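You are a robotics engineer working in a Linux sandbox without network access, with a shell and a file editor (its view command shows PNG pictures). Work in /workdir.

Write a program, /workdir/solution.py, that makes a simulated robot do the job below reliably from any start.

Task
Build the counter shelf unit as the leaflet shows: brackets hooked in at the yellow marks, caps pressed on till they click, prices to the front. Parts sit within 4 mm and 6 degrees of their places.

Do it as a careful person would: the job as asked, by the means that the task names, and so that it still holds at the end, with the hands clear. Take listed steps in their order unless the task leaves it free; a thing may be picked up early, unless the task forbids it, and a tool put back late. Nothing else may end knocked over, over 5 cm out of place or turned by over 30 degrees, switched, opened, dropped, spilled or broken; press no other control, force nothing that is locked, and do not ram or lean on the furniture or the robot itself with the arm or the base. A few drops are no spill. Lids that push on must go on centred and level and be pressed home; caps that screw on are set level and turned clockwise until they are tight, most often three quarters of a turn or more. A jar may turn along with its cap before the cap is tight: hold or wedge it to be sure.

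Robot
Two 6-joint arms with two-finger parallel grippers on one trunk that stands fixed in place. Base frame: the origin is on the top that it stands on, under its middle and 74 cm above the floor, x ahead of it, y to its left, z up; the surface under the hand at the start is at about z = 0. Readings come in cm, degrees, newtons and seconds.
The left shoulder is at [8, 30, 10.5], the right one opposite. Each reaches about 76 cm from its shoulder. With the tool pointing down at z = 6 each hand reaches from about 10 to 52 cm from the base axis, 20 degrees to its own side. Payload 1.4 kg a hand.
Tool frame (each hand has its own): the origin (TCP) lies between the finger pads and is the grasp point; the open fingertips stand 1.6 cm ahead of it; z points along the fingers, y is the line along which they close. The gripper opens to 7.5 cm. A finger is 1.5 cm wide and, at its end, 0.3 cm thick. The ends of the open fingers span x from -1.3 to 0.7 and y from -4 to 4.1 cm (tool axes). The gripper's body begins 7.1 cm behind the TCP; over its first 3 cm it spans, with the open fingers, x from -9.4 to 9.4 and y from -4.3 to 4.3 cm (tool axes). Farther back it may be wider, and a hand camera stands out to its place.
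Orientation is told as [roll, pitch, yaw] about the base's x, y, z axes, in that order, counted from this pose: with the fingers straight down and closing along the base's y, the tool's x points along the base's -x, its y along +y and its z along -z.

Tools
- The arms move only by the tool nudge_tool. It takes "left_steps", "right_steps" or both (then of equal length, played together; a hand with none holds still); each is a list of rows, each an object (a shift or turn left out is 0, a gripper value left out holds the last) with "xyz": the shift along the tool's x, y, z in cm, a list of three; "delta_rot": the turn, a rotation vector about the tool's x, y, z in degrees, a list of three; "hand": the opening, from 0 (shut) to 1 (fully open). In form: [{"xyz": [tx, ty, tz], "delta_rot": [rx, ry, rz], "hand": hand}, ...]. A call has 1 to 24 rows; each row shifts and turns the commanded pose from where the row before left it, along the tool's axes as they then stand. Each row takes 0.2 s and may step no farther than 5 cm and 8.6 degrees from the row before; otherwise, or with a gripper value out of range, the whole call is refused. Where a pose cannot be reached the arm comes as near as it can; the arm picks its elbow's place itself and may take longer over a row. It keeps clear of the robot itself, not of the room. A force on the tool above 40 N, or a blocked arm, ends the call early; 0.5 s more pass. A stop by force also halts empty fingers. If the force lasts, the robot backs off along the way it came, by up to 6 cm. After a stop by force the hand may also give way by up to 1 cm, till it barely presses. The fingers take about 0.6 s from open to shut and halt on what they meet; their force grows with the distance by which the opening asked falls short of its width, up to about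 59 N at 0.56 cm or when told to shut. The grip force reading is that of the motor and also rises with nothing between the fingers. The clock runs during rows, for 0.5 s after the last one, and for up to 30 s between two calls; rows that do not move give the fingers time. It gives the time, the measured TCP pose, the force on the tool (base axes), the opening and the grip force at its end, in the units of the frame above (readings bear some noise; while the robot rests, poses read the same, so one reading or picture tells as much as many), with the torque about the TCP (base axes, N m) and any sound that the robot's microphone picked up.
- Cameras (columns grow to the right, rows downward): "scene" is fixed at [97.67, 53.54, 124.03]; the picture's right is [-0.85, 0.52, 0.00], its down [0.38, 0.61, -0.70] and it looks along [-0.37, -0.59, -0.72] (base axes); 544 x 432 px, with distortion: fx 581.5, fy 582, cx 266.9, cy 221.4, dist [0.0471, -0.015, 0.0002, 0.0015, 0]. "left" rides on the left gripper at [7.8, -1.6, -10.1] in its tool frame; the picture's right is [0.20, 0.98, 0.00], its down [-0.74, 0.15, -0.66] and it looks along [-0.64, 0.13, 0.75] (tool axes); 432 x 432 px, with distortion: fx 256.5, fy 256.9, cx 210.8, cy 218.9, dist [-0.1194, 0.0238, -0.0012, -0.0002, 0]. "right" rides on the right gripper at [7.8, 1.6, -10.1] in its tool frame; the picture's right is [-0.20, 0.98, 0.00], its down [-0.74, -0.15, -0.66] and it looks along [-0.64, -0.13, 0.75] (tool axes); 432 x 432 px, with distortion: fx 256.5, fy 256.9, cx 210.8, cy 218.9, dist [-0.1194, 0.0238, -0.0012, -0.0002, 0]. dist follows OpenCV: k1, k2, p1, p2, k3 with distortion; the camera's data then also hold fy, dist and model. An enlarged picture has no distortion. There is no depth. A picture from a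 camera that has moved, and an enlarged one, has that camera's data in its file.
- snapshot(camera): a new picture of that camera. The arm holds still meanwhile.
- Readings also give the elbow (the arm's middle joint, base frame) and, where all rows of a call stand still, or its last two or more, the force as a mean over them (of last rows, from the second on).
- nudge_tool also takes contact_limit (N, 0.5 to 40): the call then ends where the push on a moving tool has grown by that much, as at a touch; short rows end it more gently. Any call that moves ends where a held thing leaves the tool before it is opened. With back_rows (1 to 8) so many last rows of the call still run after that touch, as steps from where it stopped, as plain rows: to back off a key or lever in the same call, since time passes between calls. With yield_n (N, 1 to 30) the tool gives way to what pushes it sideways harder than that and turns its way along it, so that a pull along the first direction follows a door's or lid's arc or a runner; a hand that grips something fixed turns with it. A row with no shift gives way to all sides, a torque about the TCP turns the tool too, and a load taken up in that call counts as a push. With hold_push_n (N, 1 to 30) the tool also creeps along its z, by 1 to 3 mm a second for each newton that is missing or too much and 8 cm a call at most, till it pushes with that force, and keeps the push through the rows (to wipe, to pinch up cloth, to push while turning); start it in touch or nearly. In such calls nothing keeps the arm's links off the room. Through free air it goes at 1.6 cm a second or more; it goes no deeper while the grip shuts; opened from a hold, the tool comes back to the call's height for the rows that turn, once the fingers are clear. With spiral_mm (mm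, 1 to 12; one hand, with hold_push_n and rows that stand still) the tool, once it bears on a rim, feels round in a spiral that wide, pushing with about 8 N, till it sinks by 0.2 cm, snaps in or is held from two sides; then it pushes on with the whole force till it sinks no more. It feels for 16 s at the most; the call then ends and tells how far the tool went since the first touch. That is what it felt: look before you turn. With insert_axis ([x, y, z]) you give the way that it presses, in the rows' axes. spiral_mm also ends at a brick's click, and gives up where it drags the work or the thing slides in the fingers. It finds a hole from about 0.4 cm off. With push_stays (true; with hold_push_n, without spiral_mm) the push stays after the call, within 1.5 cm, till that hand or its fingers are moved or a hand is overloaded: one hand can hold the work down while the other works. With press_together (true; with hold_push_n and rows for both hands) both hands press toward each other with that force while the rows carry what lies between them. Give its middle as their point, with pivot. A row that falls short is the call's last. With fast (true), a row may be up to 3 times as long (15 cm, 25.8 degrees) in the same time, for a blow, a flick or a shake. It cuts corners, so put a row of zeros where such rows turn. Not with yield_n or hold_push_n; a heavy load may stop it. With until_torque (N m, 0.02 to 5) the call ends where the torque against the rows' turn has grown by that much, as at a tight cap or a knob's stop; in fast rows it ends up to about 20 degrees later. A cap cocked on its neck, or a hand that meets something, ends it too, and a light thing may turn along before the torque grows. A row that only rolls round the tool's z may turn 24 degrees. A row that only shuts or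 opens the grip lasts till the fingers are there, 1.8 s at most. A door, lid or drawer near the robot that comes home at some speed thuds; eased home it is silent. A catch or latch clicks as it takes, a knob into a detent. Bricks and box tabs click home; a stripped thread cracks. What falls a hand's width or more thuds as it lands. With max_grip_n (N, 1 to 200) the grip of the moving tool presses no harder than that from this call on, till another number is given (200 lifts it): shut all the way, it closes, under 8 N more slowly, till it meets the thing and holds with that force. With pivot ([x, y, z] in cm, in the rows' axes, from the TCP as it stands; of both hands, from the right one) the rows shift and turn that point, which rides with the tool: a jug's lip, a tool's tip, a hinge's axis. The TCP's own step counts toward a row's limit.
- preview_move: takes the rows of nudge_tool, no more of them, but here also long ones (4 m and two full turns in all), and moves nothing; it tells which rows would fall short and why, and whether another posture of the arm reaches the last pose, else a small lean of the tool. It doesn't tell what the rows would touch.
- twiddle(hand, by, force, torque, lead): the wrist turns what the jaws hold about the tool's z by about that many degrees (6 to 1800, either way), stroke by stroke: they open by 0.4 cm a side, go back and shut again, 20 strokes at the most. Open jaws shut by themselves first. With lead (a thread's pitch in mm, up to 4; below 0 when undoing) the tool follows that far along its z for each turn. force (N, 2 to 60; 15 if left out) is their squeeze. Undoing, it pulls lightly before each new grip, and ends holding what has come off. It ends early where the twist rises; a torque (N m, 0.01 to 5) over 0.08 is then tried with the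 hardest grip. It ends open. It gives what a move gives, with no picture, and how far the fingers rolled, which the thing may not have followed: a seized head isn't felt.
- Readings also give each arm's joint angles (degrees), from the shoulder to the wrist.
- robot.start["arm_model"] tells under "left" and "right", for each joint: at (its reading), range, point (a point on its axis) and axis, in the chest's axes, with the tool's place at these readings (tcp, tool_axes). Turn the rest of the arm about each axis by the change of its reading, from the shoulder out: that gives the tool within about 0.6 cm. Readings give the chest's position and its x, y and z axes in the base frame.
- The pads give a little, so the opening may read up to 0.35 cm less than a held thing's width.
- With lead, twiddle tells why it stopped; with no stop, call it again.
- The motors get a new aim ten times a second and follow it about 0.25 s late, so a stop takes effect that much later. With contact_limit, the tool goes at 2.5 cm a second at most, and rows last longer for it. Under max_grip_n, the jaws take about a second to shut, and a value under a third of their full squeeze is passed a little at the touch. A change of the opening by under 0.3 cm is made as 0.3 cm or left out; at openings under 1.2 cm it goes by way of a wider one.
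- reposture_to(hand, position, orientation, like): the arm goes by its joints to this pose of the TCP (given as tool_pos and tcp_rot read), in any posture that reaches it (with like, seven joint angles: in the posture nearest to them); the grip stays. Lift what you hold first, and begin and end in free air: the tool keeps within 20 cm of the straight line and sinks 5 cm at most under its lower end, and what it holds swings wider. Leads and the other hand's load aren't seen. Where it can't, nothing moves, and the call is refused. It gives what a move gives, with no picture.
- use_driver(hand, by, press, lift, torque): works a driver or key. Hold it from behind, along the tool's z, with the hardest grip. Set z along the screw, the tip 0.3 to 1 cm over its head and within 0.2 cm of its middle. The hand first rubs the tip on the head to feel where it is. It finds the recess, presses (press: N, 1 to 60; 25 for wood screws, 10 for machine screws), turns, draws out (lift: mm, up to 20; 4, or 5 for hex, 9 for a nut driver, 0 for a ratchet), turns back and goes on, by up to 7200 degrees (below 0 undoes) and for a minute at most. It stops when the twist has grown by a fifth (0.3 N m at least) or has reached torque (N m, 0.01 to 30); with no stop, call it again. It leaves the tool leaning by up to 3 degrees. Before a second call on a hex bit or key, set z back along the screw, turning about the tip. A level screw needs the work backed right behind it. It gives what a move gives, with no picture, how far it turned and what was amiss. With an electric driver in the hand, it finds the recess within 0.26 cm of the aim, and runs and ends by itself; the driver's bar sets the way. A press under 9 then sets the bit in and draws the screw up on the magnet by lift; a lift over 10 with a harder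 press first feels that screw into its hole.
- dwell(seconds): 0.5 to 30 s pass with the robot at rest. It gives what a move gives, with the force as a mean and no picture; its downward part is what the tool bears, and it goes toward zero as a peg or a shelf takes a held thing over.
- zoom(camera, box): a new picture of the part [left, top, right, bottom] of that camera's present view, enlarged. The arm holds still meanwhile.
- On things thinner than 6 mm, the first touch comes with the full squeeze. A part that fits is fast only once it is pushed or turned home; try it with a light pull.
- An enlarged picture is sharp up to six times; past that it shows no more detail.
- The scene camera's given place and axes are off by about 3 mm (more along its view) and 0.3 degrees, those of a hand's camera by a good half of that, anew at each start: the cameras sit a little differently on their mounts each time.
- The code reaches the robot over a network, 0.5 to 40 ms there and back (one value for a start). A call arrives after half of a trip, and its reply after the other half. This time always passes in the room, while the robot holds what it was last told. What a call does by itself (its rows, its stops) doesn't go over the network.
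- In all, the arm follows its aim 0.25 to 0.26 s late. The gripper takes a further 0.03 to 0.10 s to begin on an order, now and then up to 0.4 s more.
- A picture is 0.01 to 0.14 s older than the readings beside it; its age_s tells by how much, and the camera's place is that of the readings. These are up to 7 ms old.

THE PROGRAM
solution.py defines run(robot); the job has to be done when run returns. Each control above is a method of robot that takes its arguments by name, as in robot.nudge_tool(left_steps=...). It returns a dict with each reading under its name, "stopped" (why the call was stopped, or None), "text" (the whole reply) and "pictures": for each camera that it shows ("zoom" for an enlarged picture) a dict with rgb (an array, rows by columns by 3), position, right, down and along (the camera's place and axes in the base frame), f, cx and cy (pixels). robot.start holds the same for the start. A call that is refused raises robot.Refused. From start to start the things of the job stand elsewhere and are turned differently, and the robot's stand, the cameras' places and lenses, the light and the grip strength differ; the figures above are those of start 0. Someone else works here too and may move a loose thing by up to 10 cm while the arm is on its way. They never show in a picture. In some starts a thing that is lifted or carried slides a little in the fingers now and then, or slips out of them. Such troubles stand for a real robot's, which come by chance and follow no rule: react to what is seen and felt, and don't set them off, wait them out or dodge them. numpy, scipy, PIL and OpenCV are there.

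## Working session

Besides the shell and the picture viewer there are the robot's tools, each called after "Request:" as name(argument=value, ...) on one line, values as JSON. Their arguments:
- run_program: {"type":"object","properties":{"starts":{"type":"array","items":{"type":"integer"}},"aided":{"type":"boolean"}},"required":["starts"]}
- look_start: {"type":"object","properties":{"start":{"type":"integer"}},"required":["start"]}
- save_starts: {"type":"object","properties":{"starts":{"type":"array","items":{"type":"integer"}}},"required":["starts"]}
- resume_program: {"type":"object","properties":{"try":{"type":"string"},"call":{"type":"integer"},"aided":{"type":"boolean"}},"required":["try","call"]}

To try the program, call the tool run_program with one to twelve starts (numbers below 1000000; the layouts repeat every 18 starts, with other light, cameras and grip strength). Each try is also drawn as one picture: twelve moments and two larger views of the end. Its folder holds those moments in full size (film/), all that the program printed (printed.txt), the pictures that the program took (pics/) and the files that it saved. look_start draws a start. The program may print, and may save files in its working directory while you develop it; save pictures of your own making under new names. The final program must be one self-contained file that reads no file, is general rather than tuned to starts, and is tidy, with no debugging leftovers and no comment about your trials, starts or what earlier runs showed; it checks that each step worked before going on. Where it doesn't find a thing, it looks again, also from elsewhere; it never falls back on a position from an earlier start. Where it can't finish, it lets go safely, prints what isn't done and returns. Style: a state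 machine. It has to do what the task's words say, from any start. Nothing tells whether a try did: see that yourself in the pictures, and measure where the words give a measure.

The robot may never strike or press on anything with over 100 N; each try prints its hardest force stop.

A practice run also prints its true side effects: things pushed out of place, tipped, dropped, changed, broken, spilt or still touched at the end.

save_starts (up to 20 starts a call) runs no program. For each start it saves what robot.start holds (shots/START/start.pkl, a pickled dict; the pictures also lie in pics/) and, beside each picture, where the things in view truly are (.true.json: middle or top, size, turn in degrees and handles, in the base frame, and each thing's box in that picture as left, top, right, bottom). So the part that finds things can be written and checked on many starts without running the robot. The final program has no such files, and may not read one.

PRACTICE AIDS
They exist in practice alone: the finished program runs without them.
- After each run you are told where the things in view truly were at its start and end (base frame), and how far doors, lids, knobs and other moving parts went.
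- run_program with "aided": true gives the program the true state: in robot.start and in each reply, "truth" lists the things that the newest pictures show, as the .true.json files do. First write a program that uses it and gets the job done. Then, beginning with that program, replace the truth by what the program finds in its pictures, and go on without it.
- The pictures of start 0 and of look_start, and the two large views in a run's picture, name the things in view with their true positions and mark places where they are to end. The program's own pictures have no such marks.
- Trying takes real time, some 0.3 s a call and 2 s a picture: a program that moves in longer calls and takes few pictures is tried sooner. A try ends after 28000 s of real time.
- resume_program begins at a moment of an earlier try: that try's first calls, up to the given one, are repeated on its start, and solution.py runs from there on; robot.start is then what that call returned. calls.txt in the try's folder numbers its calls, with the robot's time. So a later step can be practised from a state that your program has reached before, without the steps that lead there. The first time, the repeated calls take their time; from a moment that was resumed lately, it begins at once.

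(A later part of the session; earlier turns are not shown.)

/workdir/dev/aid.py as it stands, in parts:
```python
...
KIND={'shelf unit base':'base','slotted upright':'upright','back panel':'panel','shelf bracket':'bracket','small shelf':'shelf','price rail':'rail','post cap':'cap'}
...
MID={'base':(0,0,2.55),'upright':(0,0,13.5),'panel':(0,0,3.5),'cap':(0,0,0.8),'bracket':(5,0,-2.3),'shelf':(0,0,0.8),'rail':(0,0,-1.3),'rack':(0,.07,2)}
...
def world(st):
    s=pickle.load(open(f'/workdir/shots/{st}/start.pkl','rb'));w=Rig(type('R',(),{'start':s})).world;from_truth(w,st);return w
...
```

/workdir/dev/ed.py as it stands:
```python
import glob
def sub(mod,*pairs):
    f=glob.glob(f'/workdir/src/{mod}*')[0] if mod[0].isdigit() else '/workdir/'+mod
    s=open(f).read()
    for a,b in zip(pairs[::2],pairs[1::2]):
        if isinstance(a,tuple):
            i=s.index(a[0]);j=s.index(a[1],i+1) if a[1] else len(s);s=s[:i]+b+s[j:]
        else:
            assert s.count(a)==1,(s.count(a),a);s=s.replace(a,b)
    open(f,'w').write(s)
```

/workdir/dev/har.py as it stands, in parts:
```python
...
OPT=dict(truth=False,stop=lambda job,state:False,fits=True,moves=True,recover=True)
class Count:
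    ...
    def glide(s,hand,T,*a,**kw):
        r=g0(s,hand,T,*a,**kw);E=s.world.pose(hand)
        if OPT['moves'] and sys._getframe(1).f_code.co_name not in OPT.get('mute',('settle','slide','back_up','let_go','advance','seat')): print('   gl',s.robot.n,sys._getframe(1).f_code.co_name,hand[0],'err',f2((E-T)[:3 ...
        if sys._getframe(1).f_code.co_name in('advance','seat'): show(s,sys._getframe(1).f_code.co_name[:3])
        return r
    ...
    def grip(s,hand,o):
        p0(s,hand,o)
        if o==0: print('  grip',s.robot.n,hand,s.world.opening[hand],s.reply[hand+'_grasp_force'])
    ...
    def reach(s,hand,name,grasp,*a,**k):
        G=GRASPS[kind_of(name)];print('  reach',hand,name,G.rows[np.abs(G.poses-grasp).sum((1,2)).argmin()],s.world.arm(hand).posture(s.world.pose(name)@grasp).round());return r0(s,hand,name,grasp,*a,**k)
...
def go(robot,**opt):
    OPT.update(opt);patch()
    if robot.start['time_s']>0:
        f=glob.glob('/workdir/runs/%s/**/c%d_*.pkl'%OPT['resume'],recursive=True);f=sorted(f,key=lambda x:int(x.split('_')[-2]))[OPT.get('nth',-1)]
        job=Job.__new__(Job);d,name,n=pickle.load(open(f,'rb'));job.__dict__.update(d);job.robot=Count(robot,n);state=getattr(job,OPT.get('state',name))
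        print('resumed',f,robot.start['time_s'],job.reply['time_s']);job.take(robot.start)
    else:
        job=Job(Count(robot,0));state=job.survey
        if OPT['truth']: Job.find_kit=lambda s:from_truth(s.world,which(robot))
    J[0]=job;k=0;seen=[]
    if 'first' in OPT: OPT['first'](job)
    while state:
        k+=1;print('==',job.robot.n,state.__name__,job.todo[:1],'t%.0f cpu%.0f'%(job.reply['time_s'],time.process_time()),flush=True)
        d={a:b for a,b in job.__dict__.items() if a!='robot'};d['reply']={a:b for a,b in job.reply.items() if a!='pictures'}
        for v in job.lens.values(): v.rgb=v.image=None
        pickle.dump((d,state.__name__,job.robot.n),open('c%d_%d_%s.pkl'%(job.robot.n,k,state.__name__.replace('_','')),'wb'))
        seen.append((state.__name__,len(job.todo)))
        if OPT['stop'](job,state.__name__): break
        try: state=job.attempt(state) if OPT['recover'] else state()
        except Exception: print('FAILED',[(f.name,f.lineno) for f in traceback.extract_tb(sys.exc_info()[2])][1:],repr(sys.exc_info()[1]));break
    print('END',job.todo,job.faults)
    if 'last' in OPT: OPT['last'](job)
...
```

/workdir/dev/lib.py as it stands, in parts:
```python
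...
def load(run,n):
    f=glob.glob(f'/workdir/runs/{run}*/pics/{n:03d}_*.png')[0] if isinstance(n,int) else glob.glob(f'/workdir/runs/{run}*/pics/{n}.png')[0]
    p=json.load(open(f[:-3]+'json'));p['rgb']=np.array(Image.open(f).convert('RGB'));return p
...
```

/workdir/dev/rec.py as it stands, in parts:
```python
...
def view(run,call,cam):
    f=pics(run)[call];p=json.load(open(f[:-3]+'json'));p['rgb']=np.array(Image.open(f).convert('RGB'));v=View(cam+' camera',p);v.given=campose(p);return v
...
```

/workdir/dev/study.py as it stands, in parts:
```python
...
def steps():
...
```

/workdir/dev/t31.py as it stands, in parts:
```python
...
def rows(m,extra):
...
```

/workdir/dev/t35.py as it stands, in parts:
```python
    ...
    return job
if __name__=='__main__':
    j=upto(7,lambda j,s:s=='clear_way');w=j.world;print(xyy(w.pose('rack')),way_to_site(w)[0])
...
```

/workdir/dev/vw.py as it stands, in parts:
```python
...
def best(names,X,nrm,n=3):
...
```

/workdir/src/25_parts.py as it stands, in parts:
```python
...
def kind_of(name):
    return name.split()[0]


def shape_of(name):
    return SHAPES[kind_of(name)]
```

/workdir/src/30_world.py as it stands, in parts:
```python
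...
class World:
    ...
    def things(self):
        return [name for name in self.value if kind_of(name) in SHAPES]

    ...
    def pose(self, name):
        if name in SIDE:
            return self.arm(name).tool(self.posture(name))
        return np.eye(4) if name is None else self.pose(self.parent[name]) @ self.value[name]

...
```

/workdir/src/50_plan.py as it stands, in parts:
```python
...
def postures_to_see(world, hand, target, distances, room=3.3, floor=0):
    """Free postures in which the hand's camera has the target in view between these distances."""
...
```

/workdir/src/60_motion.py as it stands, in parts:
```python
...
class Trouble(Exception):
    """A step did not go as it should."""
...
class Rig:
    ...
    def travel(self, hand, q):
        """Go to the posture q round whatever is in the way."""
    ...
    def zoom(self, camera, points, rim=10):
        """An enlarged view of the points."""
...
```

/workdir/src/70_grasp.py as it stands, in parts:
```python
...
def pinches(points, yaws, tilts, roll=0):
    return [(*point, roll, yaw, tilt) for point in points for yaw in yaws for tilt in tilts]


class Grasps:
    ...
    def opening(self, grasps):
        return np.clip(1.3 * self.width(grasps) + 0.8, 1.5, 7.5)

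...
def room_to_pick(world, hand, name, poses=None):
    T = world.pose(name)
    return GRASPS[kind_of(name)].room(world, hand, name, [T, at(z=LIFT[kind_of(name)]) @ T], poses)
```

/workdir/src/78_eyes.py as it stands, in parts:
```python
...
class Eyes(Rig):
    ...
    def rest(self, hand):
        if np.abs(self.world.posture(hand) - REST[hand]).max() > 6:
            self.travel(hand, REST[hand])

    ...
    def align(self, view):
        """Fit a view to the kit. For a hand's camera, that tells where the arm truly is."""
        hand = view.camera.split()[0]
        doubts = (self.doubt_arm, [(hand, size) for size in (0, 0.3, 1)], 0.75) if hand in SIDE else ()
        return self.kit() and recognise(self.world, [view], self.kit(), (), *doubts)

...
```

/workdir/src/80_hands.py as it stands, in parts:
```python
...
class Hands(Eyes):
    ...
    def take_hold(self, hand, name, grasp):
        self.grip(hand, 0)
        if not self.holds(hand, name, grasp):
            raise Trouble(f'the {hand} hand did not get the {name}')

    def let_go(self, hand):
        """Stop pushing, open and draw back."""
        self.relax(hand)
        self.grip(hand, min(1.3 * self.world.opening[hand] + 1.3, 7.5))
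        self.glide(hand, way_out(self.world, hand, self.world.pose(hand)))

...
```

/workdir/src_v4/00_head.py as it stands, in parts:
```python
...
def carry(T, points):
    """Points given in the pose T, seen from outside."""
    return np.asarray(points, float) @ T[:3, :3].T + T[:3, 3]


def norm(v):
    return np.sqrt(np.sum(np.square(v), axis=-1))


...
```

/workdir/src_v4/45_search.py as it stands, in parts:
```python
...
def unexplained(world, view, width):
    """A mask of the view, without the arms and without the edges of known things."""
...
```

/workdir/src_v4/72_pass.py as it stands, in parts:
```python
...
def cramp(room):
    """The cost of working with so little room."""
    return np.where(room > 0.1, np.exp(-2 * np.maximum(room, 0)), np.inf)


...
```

View /workdir/tmp/a.png

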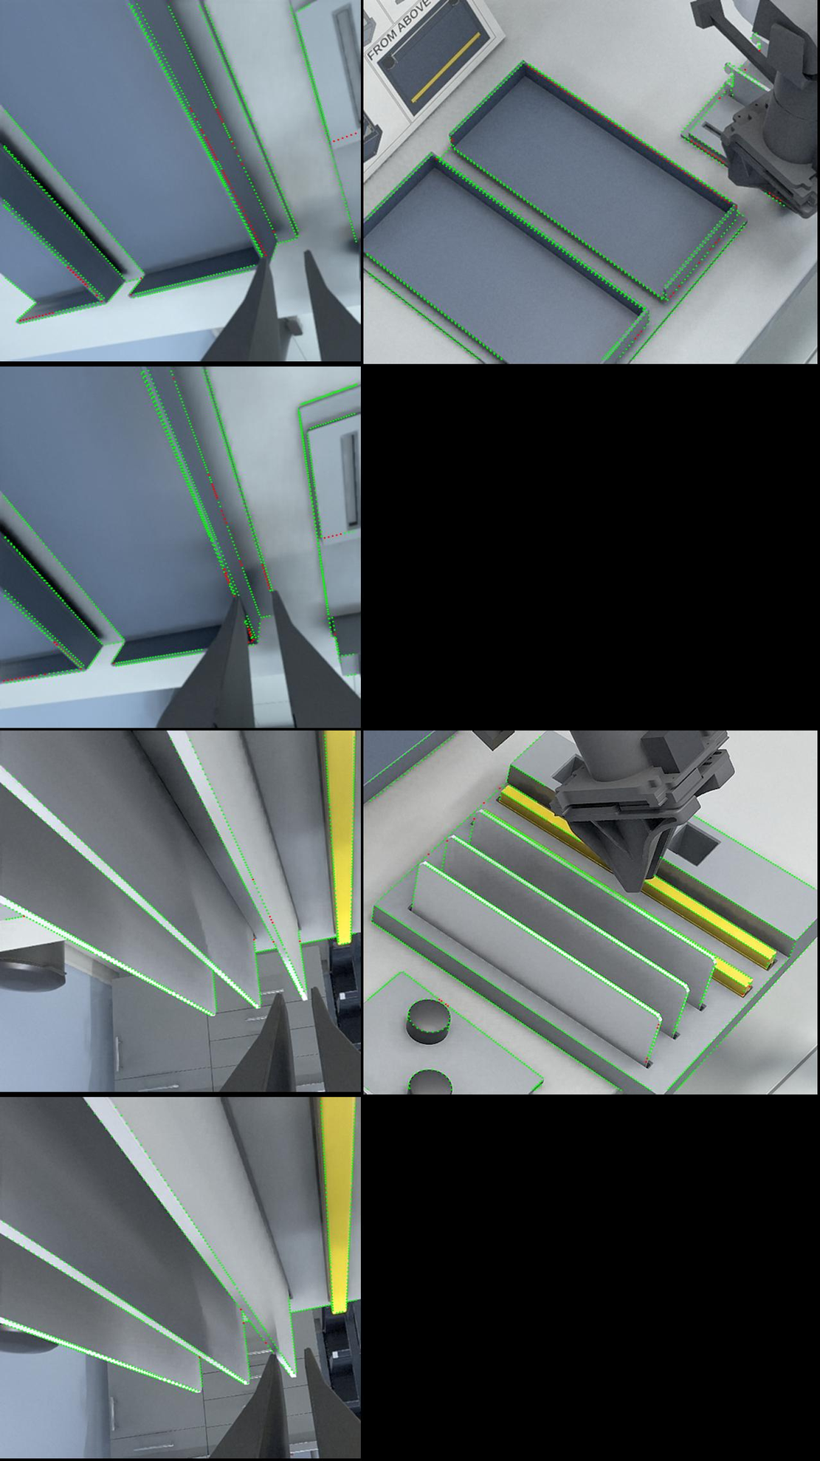

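```bash
cd /workdir && cat > /tmp/e.py <<'E'
import sys;sys.path.insert(0,'/workdir/dev')
from ed import sub
sub('50',"    return ways[np.argmax(merits + 0.1","    merits -= 2 * np.maximum(np.abs(steps[:, 4]) - 0.25 * world.opening[hand], 0)  # the fingers have little slack sideways\n    return ways[np.argmax(merits + 0.1")
sub('80',"""        self.glide(hand, world.pose(name) @ aim)

""","""        for shake in (0, 1, 1):
            self.glide(hand, world.pose(name) @ aim, 0.25 - 0.22 * shake, shake=shake)
            if norm((world.pose(hand) - world.pose(name) @ aim)[:3, 3]) < 0.3 + 0.3 * shake:
                return
        raise Trouble(f'the {hand} fingers do not get to the {name}')

""")
sub('70',"""+ 0.003 * self.rows[:, 3]
""","""+ 0.003 * self.rows[:, 3]
        self.flaw += (WEIGHTS.get(kind, 0) * norm(self.rows[:, :2] - best[:2]) / GRIP_TORQUE) ** 4
""","in the tool's axes\n","in the tool's axes\nGRIP_TORQUE = 10  # N cm that the pads bear before a part swings between them\n",
"pinches([(4.98, y, 1.4) for y in range(-8, 9, 2)]","pinches([(4.98, y, 1.4) for y in (-8, -6.5, -5, -3.5, -2, 0, 2, 3.5, 5, 6.5, 8)]")
sub('80',"GRIP_TORQUE = 10  # N cm that the pads bear before a part swings between them\n","")
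E
python /tmp/e.py
cat > dev/drops.py <<'E'
# development: drop parts from the lift and record views
from har import *
def drops(job,names,seed=0):
    w=job.world;rng=np.random.default_rng(seed)
    for name in names:
        try:
            G=GRASPS[kind_of(name)]
            c,hand,k=min((c.min(),h,c.argmin()) for h in SIDE for c in [cramp(room_to_pick(w,h,name)[0])+.3*G.flaw+rng.uniform(0,.2,len(G.flaw))])
            if np.isinf(c): print('no grasp',name);continue
            grasp=G.poses[k];job.rest(OTHER[hand]);grasp=room_to_pick(w,hand,name,grasp[None])[1][0]@grasp
            job.reach(hand,name,grasp);job.take_hold(hand,name,grasp);origin=w.pose(name)
            w.put(name,inv(grasp),np.zeros(6),hand);h=LIFT[kind_of(name)]*rng.uniform(.8,1.4)
            job.glide(hand,at(*rng.normal(size=2)*.2,h)@w.pose(hand),.15,shake=1.)
            w.put(name,w.pose(name),np.zeros(6));last=w.pose(name);job.grip(hand,w.opening[hand]+1.3)
            job.glide(hand,at(z=3)@w.pose(hand));w.put(name,origin,np.zeros(6));job.rest(hand)
            val=w.value.pop(name);mid=carry(origin,shape_of(name).middle);rec=[]
            for k in range(2):
                opts=postures_to_see(w,hand,mid*(1,1,0),(30,45),floor=20);job.travel(hand,opts[rng.integers(len(opts))])
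                R=norm(shape_of(name).high-shape_of(name).low)/2+8;P=mid*(1,1,0)+box((-R,R),(-R,R),(0,8))
                views=[job.zoom(c,P) for c in('scene',hand)]
                for v in views: job.align(v)
                rec.append((copy.deepcopy(w),views))
                for v in views: v.image=None
            T=[t for t in job.robot.truth[job.robot.n-1] if KIND.get(t['name'])==kind_of(name) and 'centre' in t]
            T=[t for t in T if all(norm(carry(w.pose(n),MID[kind_of(n)])-t['centre'])>.6 for n in w.things() if kind_of(n)==kind_of(name))]
            print('Drop',job.robot.n,name,'h%.1f'%h,mid.round(1),[(t['centre'],t.get('yaw'),t.get('tilt')) for t in T])
            pickle.dump(dict(name=name,origin=origin,last=last,rec=rec,truth=T),open('d%04d.pkl'%job.robot.n,'wb'))
            w.value[name]=val
        except Trouble as t:
            print('Trouble',name,t)
            for h in SIDE:
                with contextlib.suppress(Trouble): job.let_go(h)
E
for r in 131 134 140 143; do ./lg 057_start$r | grep -E "^== [0-9]+ pick \['(upright 1|panel 1|panel 3|cap 1|rail 2)" | tr -d "[]'" | awk '{printf "%s %s%s; ",$2,$4,$5}'; echo; done
./sol "resume=('057_start131',0)" >/dev/null
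```

```text
271 upright1; 391 panel1; 512 panel3; 564 cap1; 1134 rail2; 1156 rail2; 1174 rail2; 
214 upright1; 326 panel1; 487 panel3; 538 cap1; 1106 rail2; 
169 upright1; 279 panel1; 411 panel3; 465 cap1; 1023 rail2; 1045 rail2; 1060 rail2; 
204 upright1; 327 panel1; 441 panel3; 494 cap1; 1048 rail2; 
```

```bash
cd /workdir && cat > /tmp/e.py <<'E'
import sys;sys.path.insert(0,'/workdir/dev')
from ed import sub
sub('dev/har.py',"""    if robot.start['time_s']>0:
""","""    if robot.start['time_s']>0:
        if 'resume' not in OPT:
            for d in sorted(glob.glob('/workdir/runs/*_start*'))[::-1]:
                for l in open(d+'/calls.txt') if glob.glob(d+'/c0_*') else []:
                    p=l.split()
                    if len(p)>2 and p[1]=='%.1f'%robot.start['time_s'] and 'resume' not in OPT:
                        for f in glob.glob(f'{d}/c{p[0]}_*_{OPT.get("at","")}*.pkl'):
                            if norm(np.array(pickle.load(open(f,'rb'))[0]['reply']['right_tool_pos'])-robot.start['right_tool_pos'])<.1: OPT['resume']=d.split('/')[-1],int(p[0])
                if 'resume' in OPT: break
""")
E
python /tmp/e.py
./sol "at='pick',first=first,stop=lambda j,s:True,quiet=True,moves=False" "from drops import drops
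def first(j):
    n=j.todo[0];drops(j,{'upright 1':['bracket 1','shelf 1','panel 3','upright 1','upright 2'],'panel 1':['panel 1','bracket 2','cap 1','shelf 2','bracket 4','panel 3'],'panel 3':['panel 3','bracket 1','cap 2','bracket 3','rail 2'],'cap 1':['rail 1','bracket 1','bracket 3','shelf 1','cap 1','rail 2']}[n],j.robot.n)"
```

```text
(no output)
```

Request:
resume_program(try="057_start140", call=169, aided=true)

```text
start 140: the program crashed; ended at 279 s after 0 calls; force stops 0; side effects: none; picture: runs/058_start140/film.png
truly, at the start (base frame, cm): shelf unit base middle [27.8, -21.5, 2.6], turned 90.0 degrees; slotted upright middle [38.5, 13.2, 13.9], turned 90.0 degrees; slotted upright middle [28.5, 13.2, 13.9], turned 90.0 degrees; back panel middle [36.5, -3.9, 3.9], turned 180.0 degrees; back panel middle [36.5, -0.6, 3.9], turned 180.0 degrees; back panel middle [36.5, 2.7, 3.9], turned 180.0 degrees; shelf bracket middle [45.9, -33.2, 3.5], turned 90.0 degrees; shelf bracket middle [45.9, -29.0, 3.5], turned 90.0 degrees; small shelf middle [36.5, -56.7, 2.3], turned 180.0 degrees; price rail middle [36.5, 6.0, 1.7], turned -180.0 degrees; shelf bracket middle [45.9, -24.8, 3.5], turned 90.0 degrees; shelf bracket middle [45.9, -20.6, 3.5], turned 90.0 degrees; small shelf middle [36.5, -44.3, 2.3], turned -180.0 degrees; price rail middle [36.5, 9.2, 1.7], turned -180.0 degrees; post cap middle [47.9, -15.0, 1.3], turned 90.0 degrees; post cap middle [43.5, -12.2, 1.3], turned -95.0 degrees
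truly, at the end (base frame, cm): shelf unit base middle [17.9, -1.0, 2.6], turned 88.0 degrees; slotted upright middle [48.5, 13.6, 13.9], turned 93.0 degrees; slotted upright middle [38.5, 13.0, 13.9], turned 93.0 degrees; back panel middle [47.4, -3.6, 3.9], turned -177.0 degrees; back panel middle [47.2, -0.3, 3.9], turned -177.0 degrees; back panel middle [47.1, 3.0, 3.9], turned -177.0 degrees; shelf bracket middle [45.9, -33.2, 3.5], turned 90.0 degrees; shelf bracket middle [45.9, -29.0, 3.5], turned 90.0 degrees; small shelf middle [36.5, -56.7, 2.3], turned 180.0 degrees; price rail middle [46.9, 6.3, 1.7], turned -177.0 degrees; shelf bracket middle [45.9, -24.8, 3.5], turned 90.0 degrees; shelf bracket middle [45.9, -20.6, 3.5], turned 90.0 degrees; small shelf middle [36.5, -44.3, 2.3], turned -180.0 degrees; price rail middle [46.7, 9.5, 1.7], turned -177.0 degrees; post cap middle [47.9, -15.0, 1.3], turned 90.0 degrees; post cap middle [43.5, -12.2, 1.3], turned -95.0 degrees
Traceback (most recent call last):
  File "solution.py", line 2, in <module>
    from har import *
  File "/workdir/dev/har.py", line 2, in <module>
    import lib
  File "/workdir/dev/lib.py", line 5, in <module>
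    exec(compile(open(_f).read(),_f,'exec'))
    ~~~~^^^^^^^^^^^^^^^^^^^^^^^^^^^^^^^^^^^^
  File "/workdir/src/85_job.py", line 6, in <module>
    RACK_SHOVES = Grasps('rack', 0, pinches([(-13.5, 1.5, 1.7)], (-20, 0, 20), range(15, 61, 5))).poses
                  ~~~~~~^^^^^^^^^^^^^^^^^^^^^^^^^^^^^^^^^^^^^^^^^^^^^^^^^^^^^^^^^^^^^^^^^^^^^^^^^
  File "/workdir/src/70_grasp.py", line 62, in __init__
    self.flaw += (WEIGHTS.get(kind, 0) * norm(self.rows[:, :2] - best[:2]) / GRIP_TORQUE) ** 4
                                                                 ~~~~^^^^
TypeError: 'int' object is not subscriptable
```

```bash
cd /workdir && sed -i 's/norm(self.rows\[:, :2\] - best\[:2\])/norm((self.rows[:, :3] - best)[:, :2])/' src/70_grasp.py && echo 'python -c "import runpy;runpy.run_path(\"/workdir/solution.py\")"' >> sol && python -c "import runpy;runpy.run_path('solution.py')"
```

```text
(no output)
```

Request:
resume_program(try="057_start140", call=169, aided=true)

```text
start 140: the program ran to its end; ended at 469 s after 116 calls; force stops 0; side effects: none; picture: runs/059_start140/film.png
truly, at the start (base frame, cm): shelf unit base middle [27.8, -21.5, 2.6], turned 90.0 degrees; slotted upright middle [38.5, 13.2, 13.9], turned 90.0 degrees; slotted upright middle [28.5, 13.2, 13.9], turned 90.0 degrees; back panel middle [36.5, -3.9, 3.9], turned 180.0 degrees; back panel middle [36.5, -0.6, 3.9], turned 180.0 degrees; back panel middle [36.5, 2.7, 3.9], turned 180.0 degrees; shelf bracket middle [45.9, -33.2, 3.5], turned 90.0 degrees; shelf bracket middle [45.9, -29.0, 3.5], turned 90.0 degrees; small shelf middle [36.5, -56.7, 2.3], turned 180.0 degrees; price rail middle [36.5, 6.0, 1.7], turned -180.0 degrees; shelf bracket middle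 [45.9, -24.8, 3.5], turned 90.0 degrees; shelf bracket middle [45.9, -20.6, 3.5], turned 90.0 degrees; small shelf middle [36.5, -44.3, 2.3], turned -180.0 degrees; price rail middle [36.5, 9.2, 1.7], turned -180.0 degrees; post cap middle [47.9, -15.0, 1.3], turned 90.0 degrees; post cap middle [43.5, -12.2, 1.3], turned -95.0 degrees
truly, at the end (base frame, cm): shelf unit base middle [17.9, -1.0, 2.6], turned 88.0 degrees; slotted upright middle [43.5, 8.0, 13.9], turned 115.0 degrees; slotted upright middle [34.4, 3.8, 13.9], turned 115.0 degrees; back panel middle [48.8, -8.0, 3.9], turned -155.0 degrees; back panel middle [47.3, -5.1, 3.9], turned -155.0 degrees; back panel middle [45.9, -2.1, 3.9], turned -155.0 degrees; shelf bracket middle [48.2, -39.0, 3.5], turned 91.0 degrees; shelf bracket middle [48.1, -34.7, 3.5], turned 91.0 degrees; small shelf middle [36.2, -58.9, 2.3], turned 177.0 degrees; price rail middle [44.6, 0.6, 1.7], turned -155.0 degrees; shelf bracket middle [48.0, -30.5, 3.5], turned 91.0 degrees; shelf bracket middle [48.3, -26.4, 3.5], turned 91.0 degrees; small shelf middle [36.3, -46.5, 2.3], turned 177.0 degrees; price rail middle [43.3, 3.5, 1.7], turned -155.0 degrees; post cap middle [49.8, -20.7, 1.3], turned 91.0 degrees; post cap middle [45.4, -17.9, 1.3], turned -95.0 degrees
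```

Request:
resume_program(try="057_start143", call=327, aided=true)

```text
start 143: the program ran to its end; ended at 726 s after 137 calls; force stops 0; side effects: none; picture: runs/060_start143/film.png
truly, at the start (base frame, cm): shelf unit base middle [27.8, -36.5, 2.6], turned 90.0 degrees; slotted upright middle [40.0, -2.3, 13.9], turned 90.0 degrees; slotted upright middle [30.0, -2.3, 13.9], turned 90.0 degrees; back panel middle [38.0, -19.4, 3.9], turned 180.0 degrees; back panel middle [38.0, -16.1, 3.9], turned 180.0 degrees; back panel middle [38.0, -12.8, 3.9], turned 180.0 degrees; shelf bracket middle [45.9, -48.2, 3.5], turned 90.0 degrees; shelf bracket middle [45.9, -44.0, 3.5], turned 90.0 degrees; small shelf middle [36.5, -71.7, 2.3], turned 180.0 degrees; price rail middle [38.0, -9.5, 1.7], turned 180.0 degrees; shelf bracket middle [45.9, -39.8, 3.5], turned 90.0 degrees; shelf bracket middle [45.9, -35.6, 3.5], turned 90.0 degrees; small shelf middle [36.5, -59.3, 2.3], turned -180.0 degrees; price rail middle [38.0, -6.3, 1.7], turned 180.0 degrees; post cap middle [39.9, -30.6, 1.3], turned -20.0 degrees; post cap middle [45.0, -26.2, 1.3], turned -68.0 degrees
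truly, at the end (base frame, cm): shelf unit base middle [18.8, -1.2, 2.6], turned 89.0 degrees; slotted upright middle [12.4, -12.1, 14.1], turned 88.0 degrees; slotted upright middle [12.9, 9.9, 14.1], turned 89.0 degrees; back panel middle [49.6, -21.9, 2.2], turned -179.0 degrees; back panel middle [46.7, -15.6, 3.9], turned -179.0 degrees; back panel middle [46.6, -12.3, 3.9], turned -178.0 degrees; shelf bracket middle [45.4, -50.1, 3.2], turned -147.0 degrees; shelf bracket middle [46.0, -44.2, 3.5], turned 90.0 degrees; small shelf middle [36.5, -71.7, 2.3], turned -179.0 degrees; price rail middle [46.5, -9.0, 1.7], turned -179.0 degrees; shelf bracket middle [45.5, -39.9, 4.3], turned 90.0 degrees; shelf bracket middle [46.0, -35.8, 3.5], turned 90.0 degrees; small shelf middle [36.5, -59.3, 2.3], turned -180.0 degrees; price rail middle [46.4, -5.8, 1.7], turned -179.0 degrees; post cap middle [39.9, -30.7, 1.3], turned -20.0 degrees; post cap middle [45.4, -26.4, 1.3], turned -68.0 degrees
```

Request:
resume_program(try="057_start134", call=487, aided=true)

```text
start 134: the program ran to its end; ended at 929 s after 115 calls; force stops 0; side effects: none; picture: runs/061_start134/film.png
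truly, at the start (base frame, cm): shelf unit base middle [22.8, -36.5, 2.6], turned 90.0 degrees; slotted upright middle [31.5, -2.4, 13.9], turned 89.0 degrees; slotted upright middle [21.5, -2.1, 13.9], turned 89.0 degrees; back panel middle [29.1, -19.4, 3.9], turned 179.0 degrees; back panel middle [29.1, -16.1, 3.9], turned 179.0 degrees; back panel middle [29.2, -12.8, 3.9], turned 179.0 degrees; shelf bracket middle [40.9, -48.2, 3.5], turned 90.0 degrees; shelf bracket middle [40.9, -44.0, 3.5], turned 90.0 degrees; small shelf middle [31.3, -71.7, 2.3], turned 180.0 degrees; price rail middle [29.3, -9.5, 1.7], turned 179.0 degrees; shelf bracket middle [40.9, -39.8, 3.5], turned 90.0 degrees; shelf bracket middle [40.9, -35.6, 3.5], turned 90.0 degrees; small shelf middle [31.4, -59.3, 2.3], turned 180.0 degrees; price rail middle [29.4, -6.3, 1.7], turned 179.0 degrees; post cap middle [34.4, -31.1, 1.3], turned -73.0 degrees; post cap middle [38.9, -25.5, 1.3], turned 90.0 degrees
truly, at the end (base frame, cm): shelf unit base middle [14.2, -0.3, 2.6], turned 90.0 degrees; slotted upright middle [8.0, -11.3, 14.1], turned 90.0 degrees; slotted upright middle [8.1, 10.7, 14.1], turned 90.0 degrees; back panel middle [45.4, -19.1, 3.9], turned -177.0 degrees; back panel middle [7.2, -0.4, 15.6], turned -90.0 degrees; back panel middle [7.2, -0.4, 8.6], turned -90.0 degrees; shelf bracket middle [40.9, -48.2, 3.5], turned 90.0 degrees; shelf bracket middle [41.3, -43.3, 3.8], turned 58.0 degrees; small shelf middle [31.3, -71.7, 2.3], turned 180.0 degrees; price rail middle [44.7, -9.3, 1.7], turned -177.0 degrees; shelf bracket middle [41.0, -39.7, 3.5], turned 88.0 degrees; shelf bracket middle [41.5, -35.6, 3.9], turned 89.0 degrees; small shelf middle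 [31.4, -59.3, 2.3], turned 180.0 degrees; price rail middle [44.6, -5.9, 2.7], turned -177.0 degrees; post cap middle [33.6, -31.2, 1.1], turned -77.0 degrees; post cap middle [38.9, -25.5, 1.3], turned 90.0 degrees
```

Request:
resume_program(try="057_start131", call=564, aided=true)

```text
start 131: the program ran to its end; ended at 1048 s after 133 calls; force stops 0; side effects: none; picture: runs/062_start131/film.png
truly, at the start (base frame, cm): shelf unit base middle [22.8, -41.5, 2.6], turned 90.0 degrees; slotted upright middle [32.9, -6.6, 13.9], turned 90.0 degrees; slotted upright middle [22.9, -6.5, 13.9], turned 90.0 degrees; back panel middle [30.8, -23.6, 3.9], turned 180.0 degrees; back panel middle [30.8, -20.3, 3.9], turned 180.0 degrees; back panel middle [30.8, -17.0, 3.9], turned 180.0 degrees; shelf bracket middle [41.2, -52.7, 3.5], turned 87.0 degrees; shelf bracket middle [41.4, -48.6, 3.5], turned 87.0 degrees; small shelf middle [31.5, -76.7, 2.3], turned 180.0 degrees; price rail middle [30.8, -13.7, 1.7], turned 180.0 degrees; shelf bracket middle [41.6, -44.4, 3.5], turned 87.0 degrees; shelf bracket middle [41.9, -40.2, 3.5], turned 87.0 degrees; small shelf middle [31.5, -64.3, 2.3], turned -180.0 degrees; price rail middle [30.8, -10.5, 1.7], turned 180.0 degrees; post cap middle [44.8, -35.7, 1.3], turned -141.0 degrees; post cap middle [40.4, -30.0, 1.3], turned 87.0 degrees
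truly, at the end (base frame, cm): shelf unit base middle [13.5, 0.0, 2.6], turned 88.0 degrees; slotted upright middle [7.6, 11.2, 14.1], turned 88.0 degrees; slotted upright middle [7.0, -10.9, 14.1], turned 89.0 degrees; back panel middle [6.6, 0.3, 22.6], turned -92.0 degrees; back panel middle [6.5, 0.1, 15.6], turned -92.0 degrees; shelf bracket middle [41.2, -52.7, 3.5], turned 87.0 degrees; shelf bracket middle [41.2, -48.5, 3.9], turned 84.0 degrees; small shelf middle [31.5, -76.7, 2.3], turned 180.0 degrees; price rail middle [46.3, -12.9, 1.7], turned -174.0 degrees; shelf bracket middle [41.6, -44.4, 3.5], turned 87.0 degrees; shelf bracket middle [42.1, -40.2, 3.5], turned 87.0 degrees; small shelf middle [31.7, -64.1, 2.3], turned -180.0 degrees; price rail middle [45.8, -9.8, 1.7], turned -174.0 degrees; post cap middle [44.8, -35.7, 1.3], turned -141.0 degrees; post cap middle [40.3, -29.9, 1.3], turned 87.0 degrees; panel and post holder middle [46.3, -14.0, 2.0], turned 96.0 degrees
```

```bash
cd /workdir && for r in 059 060 061 062; do ./lg $r | grep -E "^/|Drop|Trouble|no grasp|FAILED" | tr -d "[]'" | sed 's/  */ /g' | cut -c1-170; done
```

```text
/workdir/runs/059_start140
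Drop 193 bracket 1 h3.9 46. -20.6 3.5 (46.1, -20.7, 3.9, 88.0, 5)
Drop 214 shelf 1 h4.1 36.8 -44.3 2.3 (35.9, -44.3, 2.3, -179.0, 0)
Drop 235 panel 3 h7.0 47.5 -3.5 3.9 (47.6, -3.3, 3.9, -177.0, 5)
Drop 262 upright 1 h8.4 48.4 13.6 13.9 (48.6, 13.6, 13.9, 93.0, 0)
Trouble upright 2 something holds the left arm back
/workdir/runs/060_start143
Drop 354 panel 1 h8.5 46.7 -12.3 3.9 (46.6, -12.3, 3.9, -178.0, 0)
Drop 376 bracket 2 h3.7 46.1 -39.8 3.5 (45.5, -39.9, 4.3, 90.0, 1)
Drop 401 cap 1 h2.9 45.2 -26.5 1.2 (45.4, -26.4, 1.3, -68.0, 0)
Drop 427 shelf 2 h3.7 36.7 -71.9 2.2 (36.5, -71.7, 2.3, -179.0, 0)
Drop 449 bracket 4 h4.7 46.1 -48.6 3.5 (45.4, -50.1, 3.2, -147.0, 95), (45.5, -39.9, 4.3, 90.0, 1)
Trouble panel 3 the right arm cannot reach
/workdir/runs/061_start134
Drop 508 panel 3 h7.2 45.4 -19.1 3.9 (45.4, -19.1, 3.9, -177.0, 0)
Drop 531 bracket 1 h5.2 41. -35.6 3.5 (41.5, -35.6, 3.9, 89.0, 5)
Drop 555 cap 2 h3.0 34.4 -31.3 1.2 (33.6, -31.2, 1.1, -77.0, 15)
Drop 578 bracket 3 h4.6 41.1 -44.1 3.5 (41.3, -43.3, 3.8, 58.0, 54), (41.5, -35.6, 3.9, 89.0, 5)
Drop 602 rail 2 h4.3 44.3 -6. 1.7 (44.6, -5.9, 2.7, -177.0, 45)
/workdir/runs/062_start131
Drop 591 rail 1 h3.8 46.4 -13.1 1.7 (46.3, -12.8, 1.7, -174.0, 0)
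Drop 615 bracket 1 h3.5 42. -40.2 3.5 (42.0, -40.2, 3.5, 87.0, 0)
Drop 640 bracket 3 h4.6 41.4 -48.8 3.5 (41.2, -48.5, 3.9, 84.0, 6)
Trouble shelf 1 the right arm cannot reach
Drop 680 cap 1 h3.4 40.4 -30.3 1. (40.3, -29.9, 1.3, 87.0, 0)
Trouble rail 2 the right arm cannot reach
```

```bash
cd /workdir && ./lg 059 | tail -8 | tr -d "[]'" | sed 's/  */ /g'; tail -26 runs/059*/calls.txt | tr '\n' ';'; ls runs/059*/film; ls runs/059*/pics | tail -12
```

```text
 reach left upright 1 0. 0. 14. 0. 90. -70. 3. 35. 90. 54. 71. -93.
 grip 248 left 2.59 51.3
Drop 262 upright 1 h8.4 48.4 13.6 13.9 (48.6, 13.6, 13.9, 93.0, 0)
 reach left upright 2 0. 0. 14. 0. 270. 70. -3. 4. 112. 46. 71. 69.
 grip 272 left 2.59 50.2
Trouble upright 2 something holds the left arm back
== 285 pick upright 1 t469 cpu19
END upright 1, upright 2, panel 1, panel 2, panel 3, cap 1, cap 2, bracket 1, bracket 2, shelf 1, rail 1, bracket 3, bracket 4, shelf 2, rail 2 
260 428.0 s nudge_tool;261 428.0 s zoom;262 428.1 s zoom;263 429.9 s nudge_tool;264 430.9 s reposture_to;265 434.2 s nudge_tool;266 434.3 s zoom;267 434.3 s zoom;268 437.1 s nudge_tool;269 438.3 s nudge_tool;270 438.3 s zoom;271 440.9 s nudge_tool;272 442.2 s nudge_tool;273 445.2 s nudge_tool;274 446.5 s nudge_tool;275 448.3 s nudge_tool;276 449.3 s reposture_to;277 452.5 s nudge_tool;278 455.4 s nudge_tool;279 456.4 s reposture_to;280 460.6 s nudge_tool;281 461.7 s nudge_tool;282 463.1 s nudge_tool;283 465.4 s nudge_tool;284 466.8 s nudge_tool;285 469.1 s nudge_tool;00_279s.png
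01_295s.png
02_313s.png
03_331s.png
04_350s.png
05_370s.png
06_370s.png
07_394s.png
08_415s.png
09_437s.png
10_461s.png
11_469s.png
298_zoom.json
298_zoom.png
301_zoom.json
301_zoom.png
302_zoom.json
302_zoom.png
306_zoom.json
306_zoom.png
307_zoom.json
307_zoom.png
311_zoom.json
311_zoom.png
```

```bash
cd /workdir && python -c "
from PIL import Image
import glob
F=sorted(glob.glob('runs/059*/film/*.png'))[9:12];I=[Image.open(f).convert('RGB') for f in F];print(I[0].size)
W=Image.new('RGB',(sum(i.width for i in I),I[0].height))
for k,i in enumerate(I): W.paste(i,(k*i.width,0))
s=min(1,1500/W.width);W.resize((int(W.width*s),int(W.height*s))).save('tmp/a.png')"
```

```text
(640, 400)
```

View /workdir/tmp/a.png

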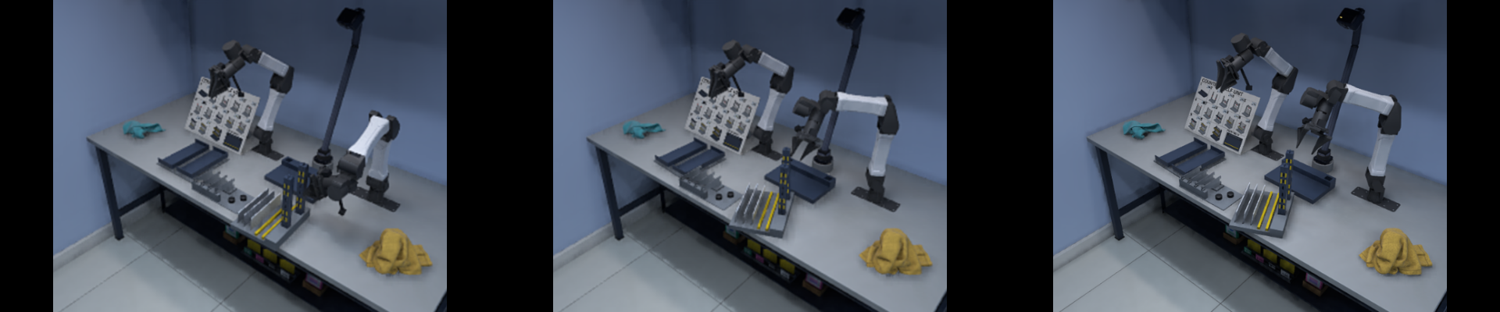

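```bash
cd /workdir && cat > dev/t41.py <<'E'
from aid import *
import glob
def load(f):
    d=pickle.load(open(f,'rb'))
    for w,views in d['rec']:
        for v in views: v.image=cv2.GaussianBlur(v.rgb.astype(np.float32),(0,0),.7)
    return d
def edge_map(world,view,middle):
    """For twelve directions, how many cm each pixel lies from an unexplained edge that runs that way."""
    scale = view.focal[0] / norm(world.pose(view.camera)[:3, 3] - middle)
    image = cv2.GaussianBlur(view.image, (0, 0), 1.0)
    slopes = [(cv2.Sobel(image, cv2.CV_32F, *d, scale=1 / 8) * 100 / (view.grain + 0.003 * image)).clip(-3e4, 3e4).astype(np.int16) for d in ((1, 0), (0, 1))]
    edges = (cv2.Canny(*slopes, 50, 130, L2gradient=True) > 0) & (unexplained(world, view, 0.15 * scale + 1) > 0)
    return edges
if __name__=='__main__':
    ims=[]
    for r,n in (('060',449),('061',578),('061',602)):
        d=load(glob.glob(f'/workdir/runs/{r}*/d{n:04d}.pkl')[0]);w,views=d['rec'][0]
        row=[]
        for v in views:
            e=edge_map(w,v,d['origin'][:3,3]);im=v.rgb.copy();im[e]=255,0,0;row.append(im);print(v.size,v.grain)
        ims.append(np.hstack(row))
    cv2.imwrite('/workdir/tmp/a.png',cv2.resize(np.vstack(ims),None,fx=.8,fy=.8,interpolation=cv2.INTER_AREA)[...,::-1])
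E
python dev/t41.py
```

```text
[544 435] 0.83659244
[432 432] 0.7578255Traceback (most recent call last):
  File "/workdir/dev/t41.py", line 22, in <module>
    ims.append(np.hstack(row))
               ~~~~~~~~~^^^^^
    return _nx.concatenate(arrs, 1, dtype=dtype, casting=casting)
           ~~~~~~~~~~~~~~~^^^^^^^^^^^^^^^^^^^^^^^^^^^^^^^^^^^^^^^
ValueError: all the input array dimensions except for the concatenation axis must match exactly, but along dimension 0, the array at index 0 has size 435 and the array at index 1 has size 432
```

View /workdir/tmp/a.png

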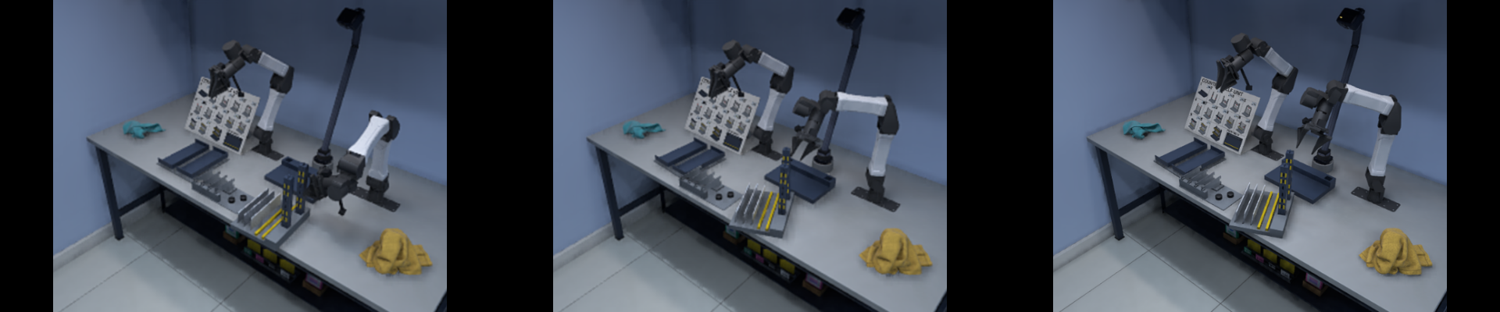

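```bash
cd /workdir && sed -i 's/row.append(im);/row.append(cv2.resize(im,(im.shape[1],432)) if len(row) else cv2.resize(im,(544,432)));/; s/print(v.size,v.grain)/pass/; s/ims.append(np.hstack(row))/ims.append(cv2.resize(np.hstack(row),(976,432)))/' dev/t41.py && python dev/t41.py
```

```text
(no output)
```

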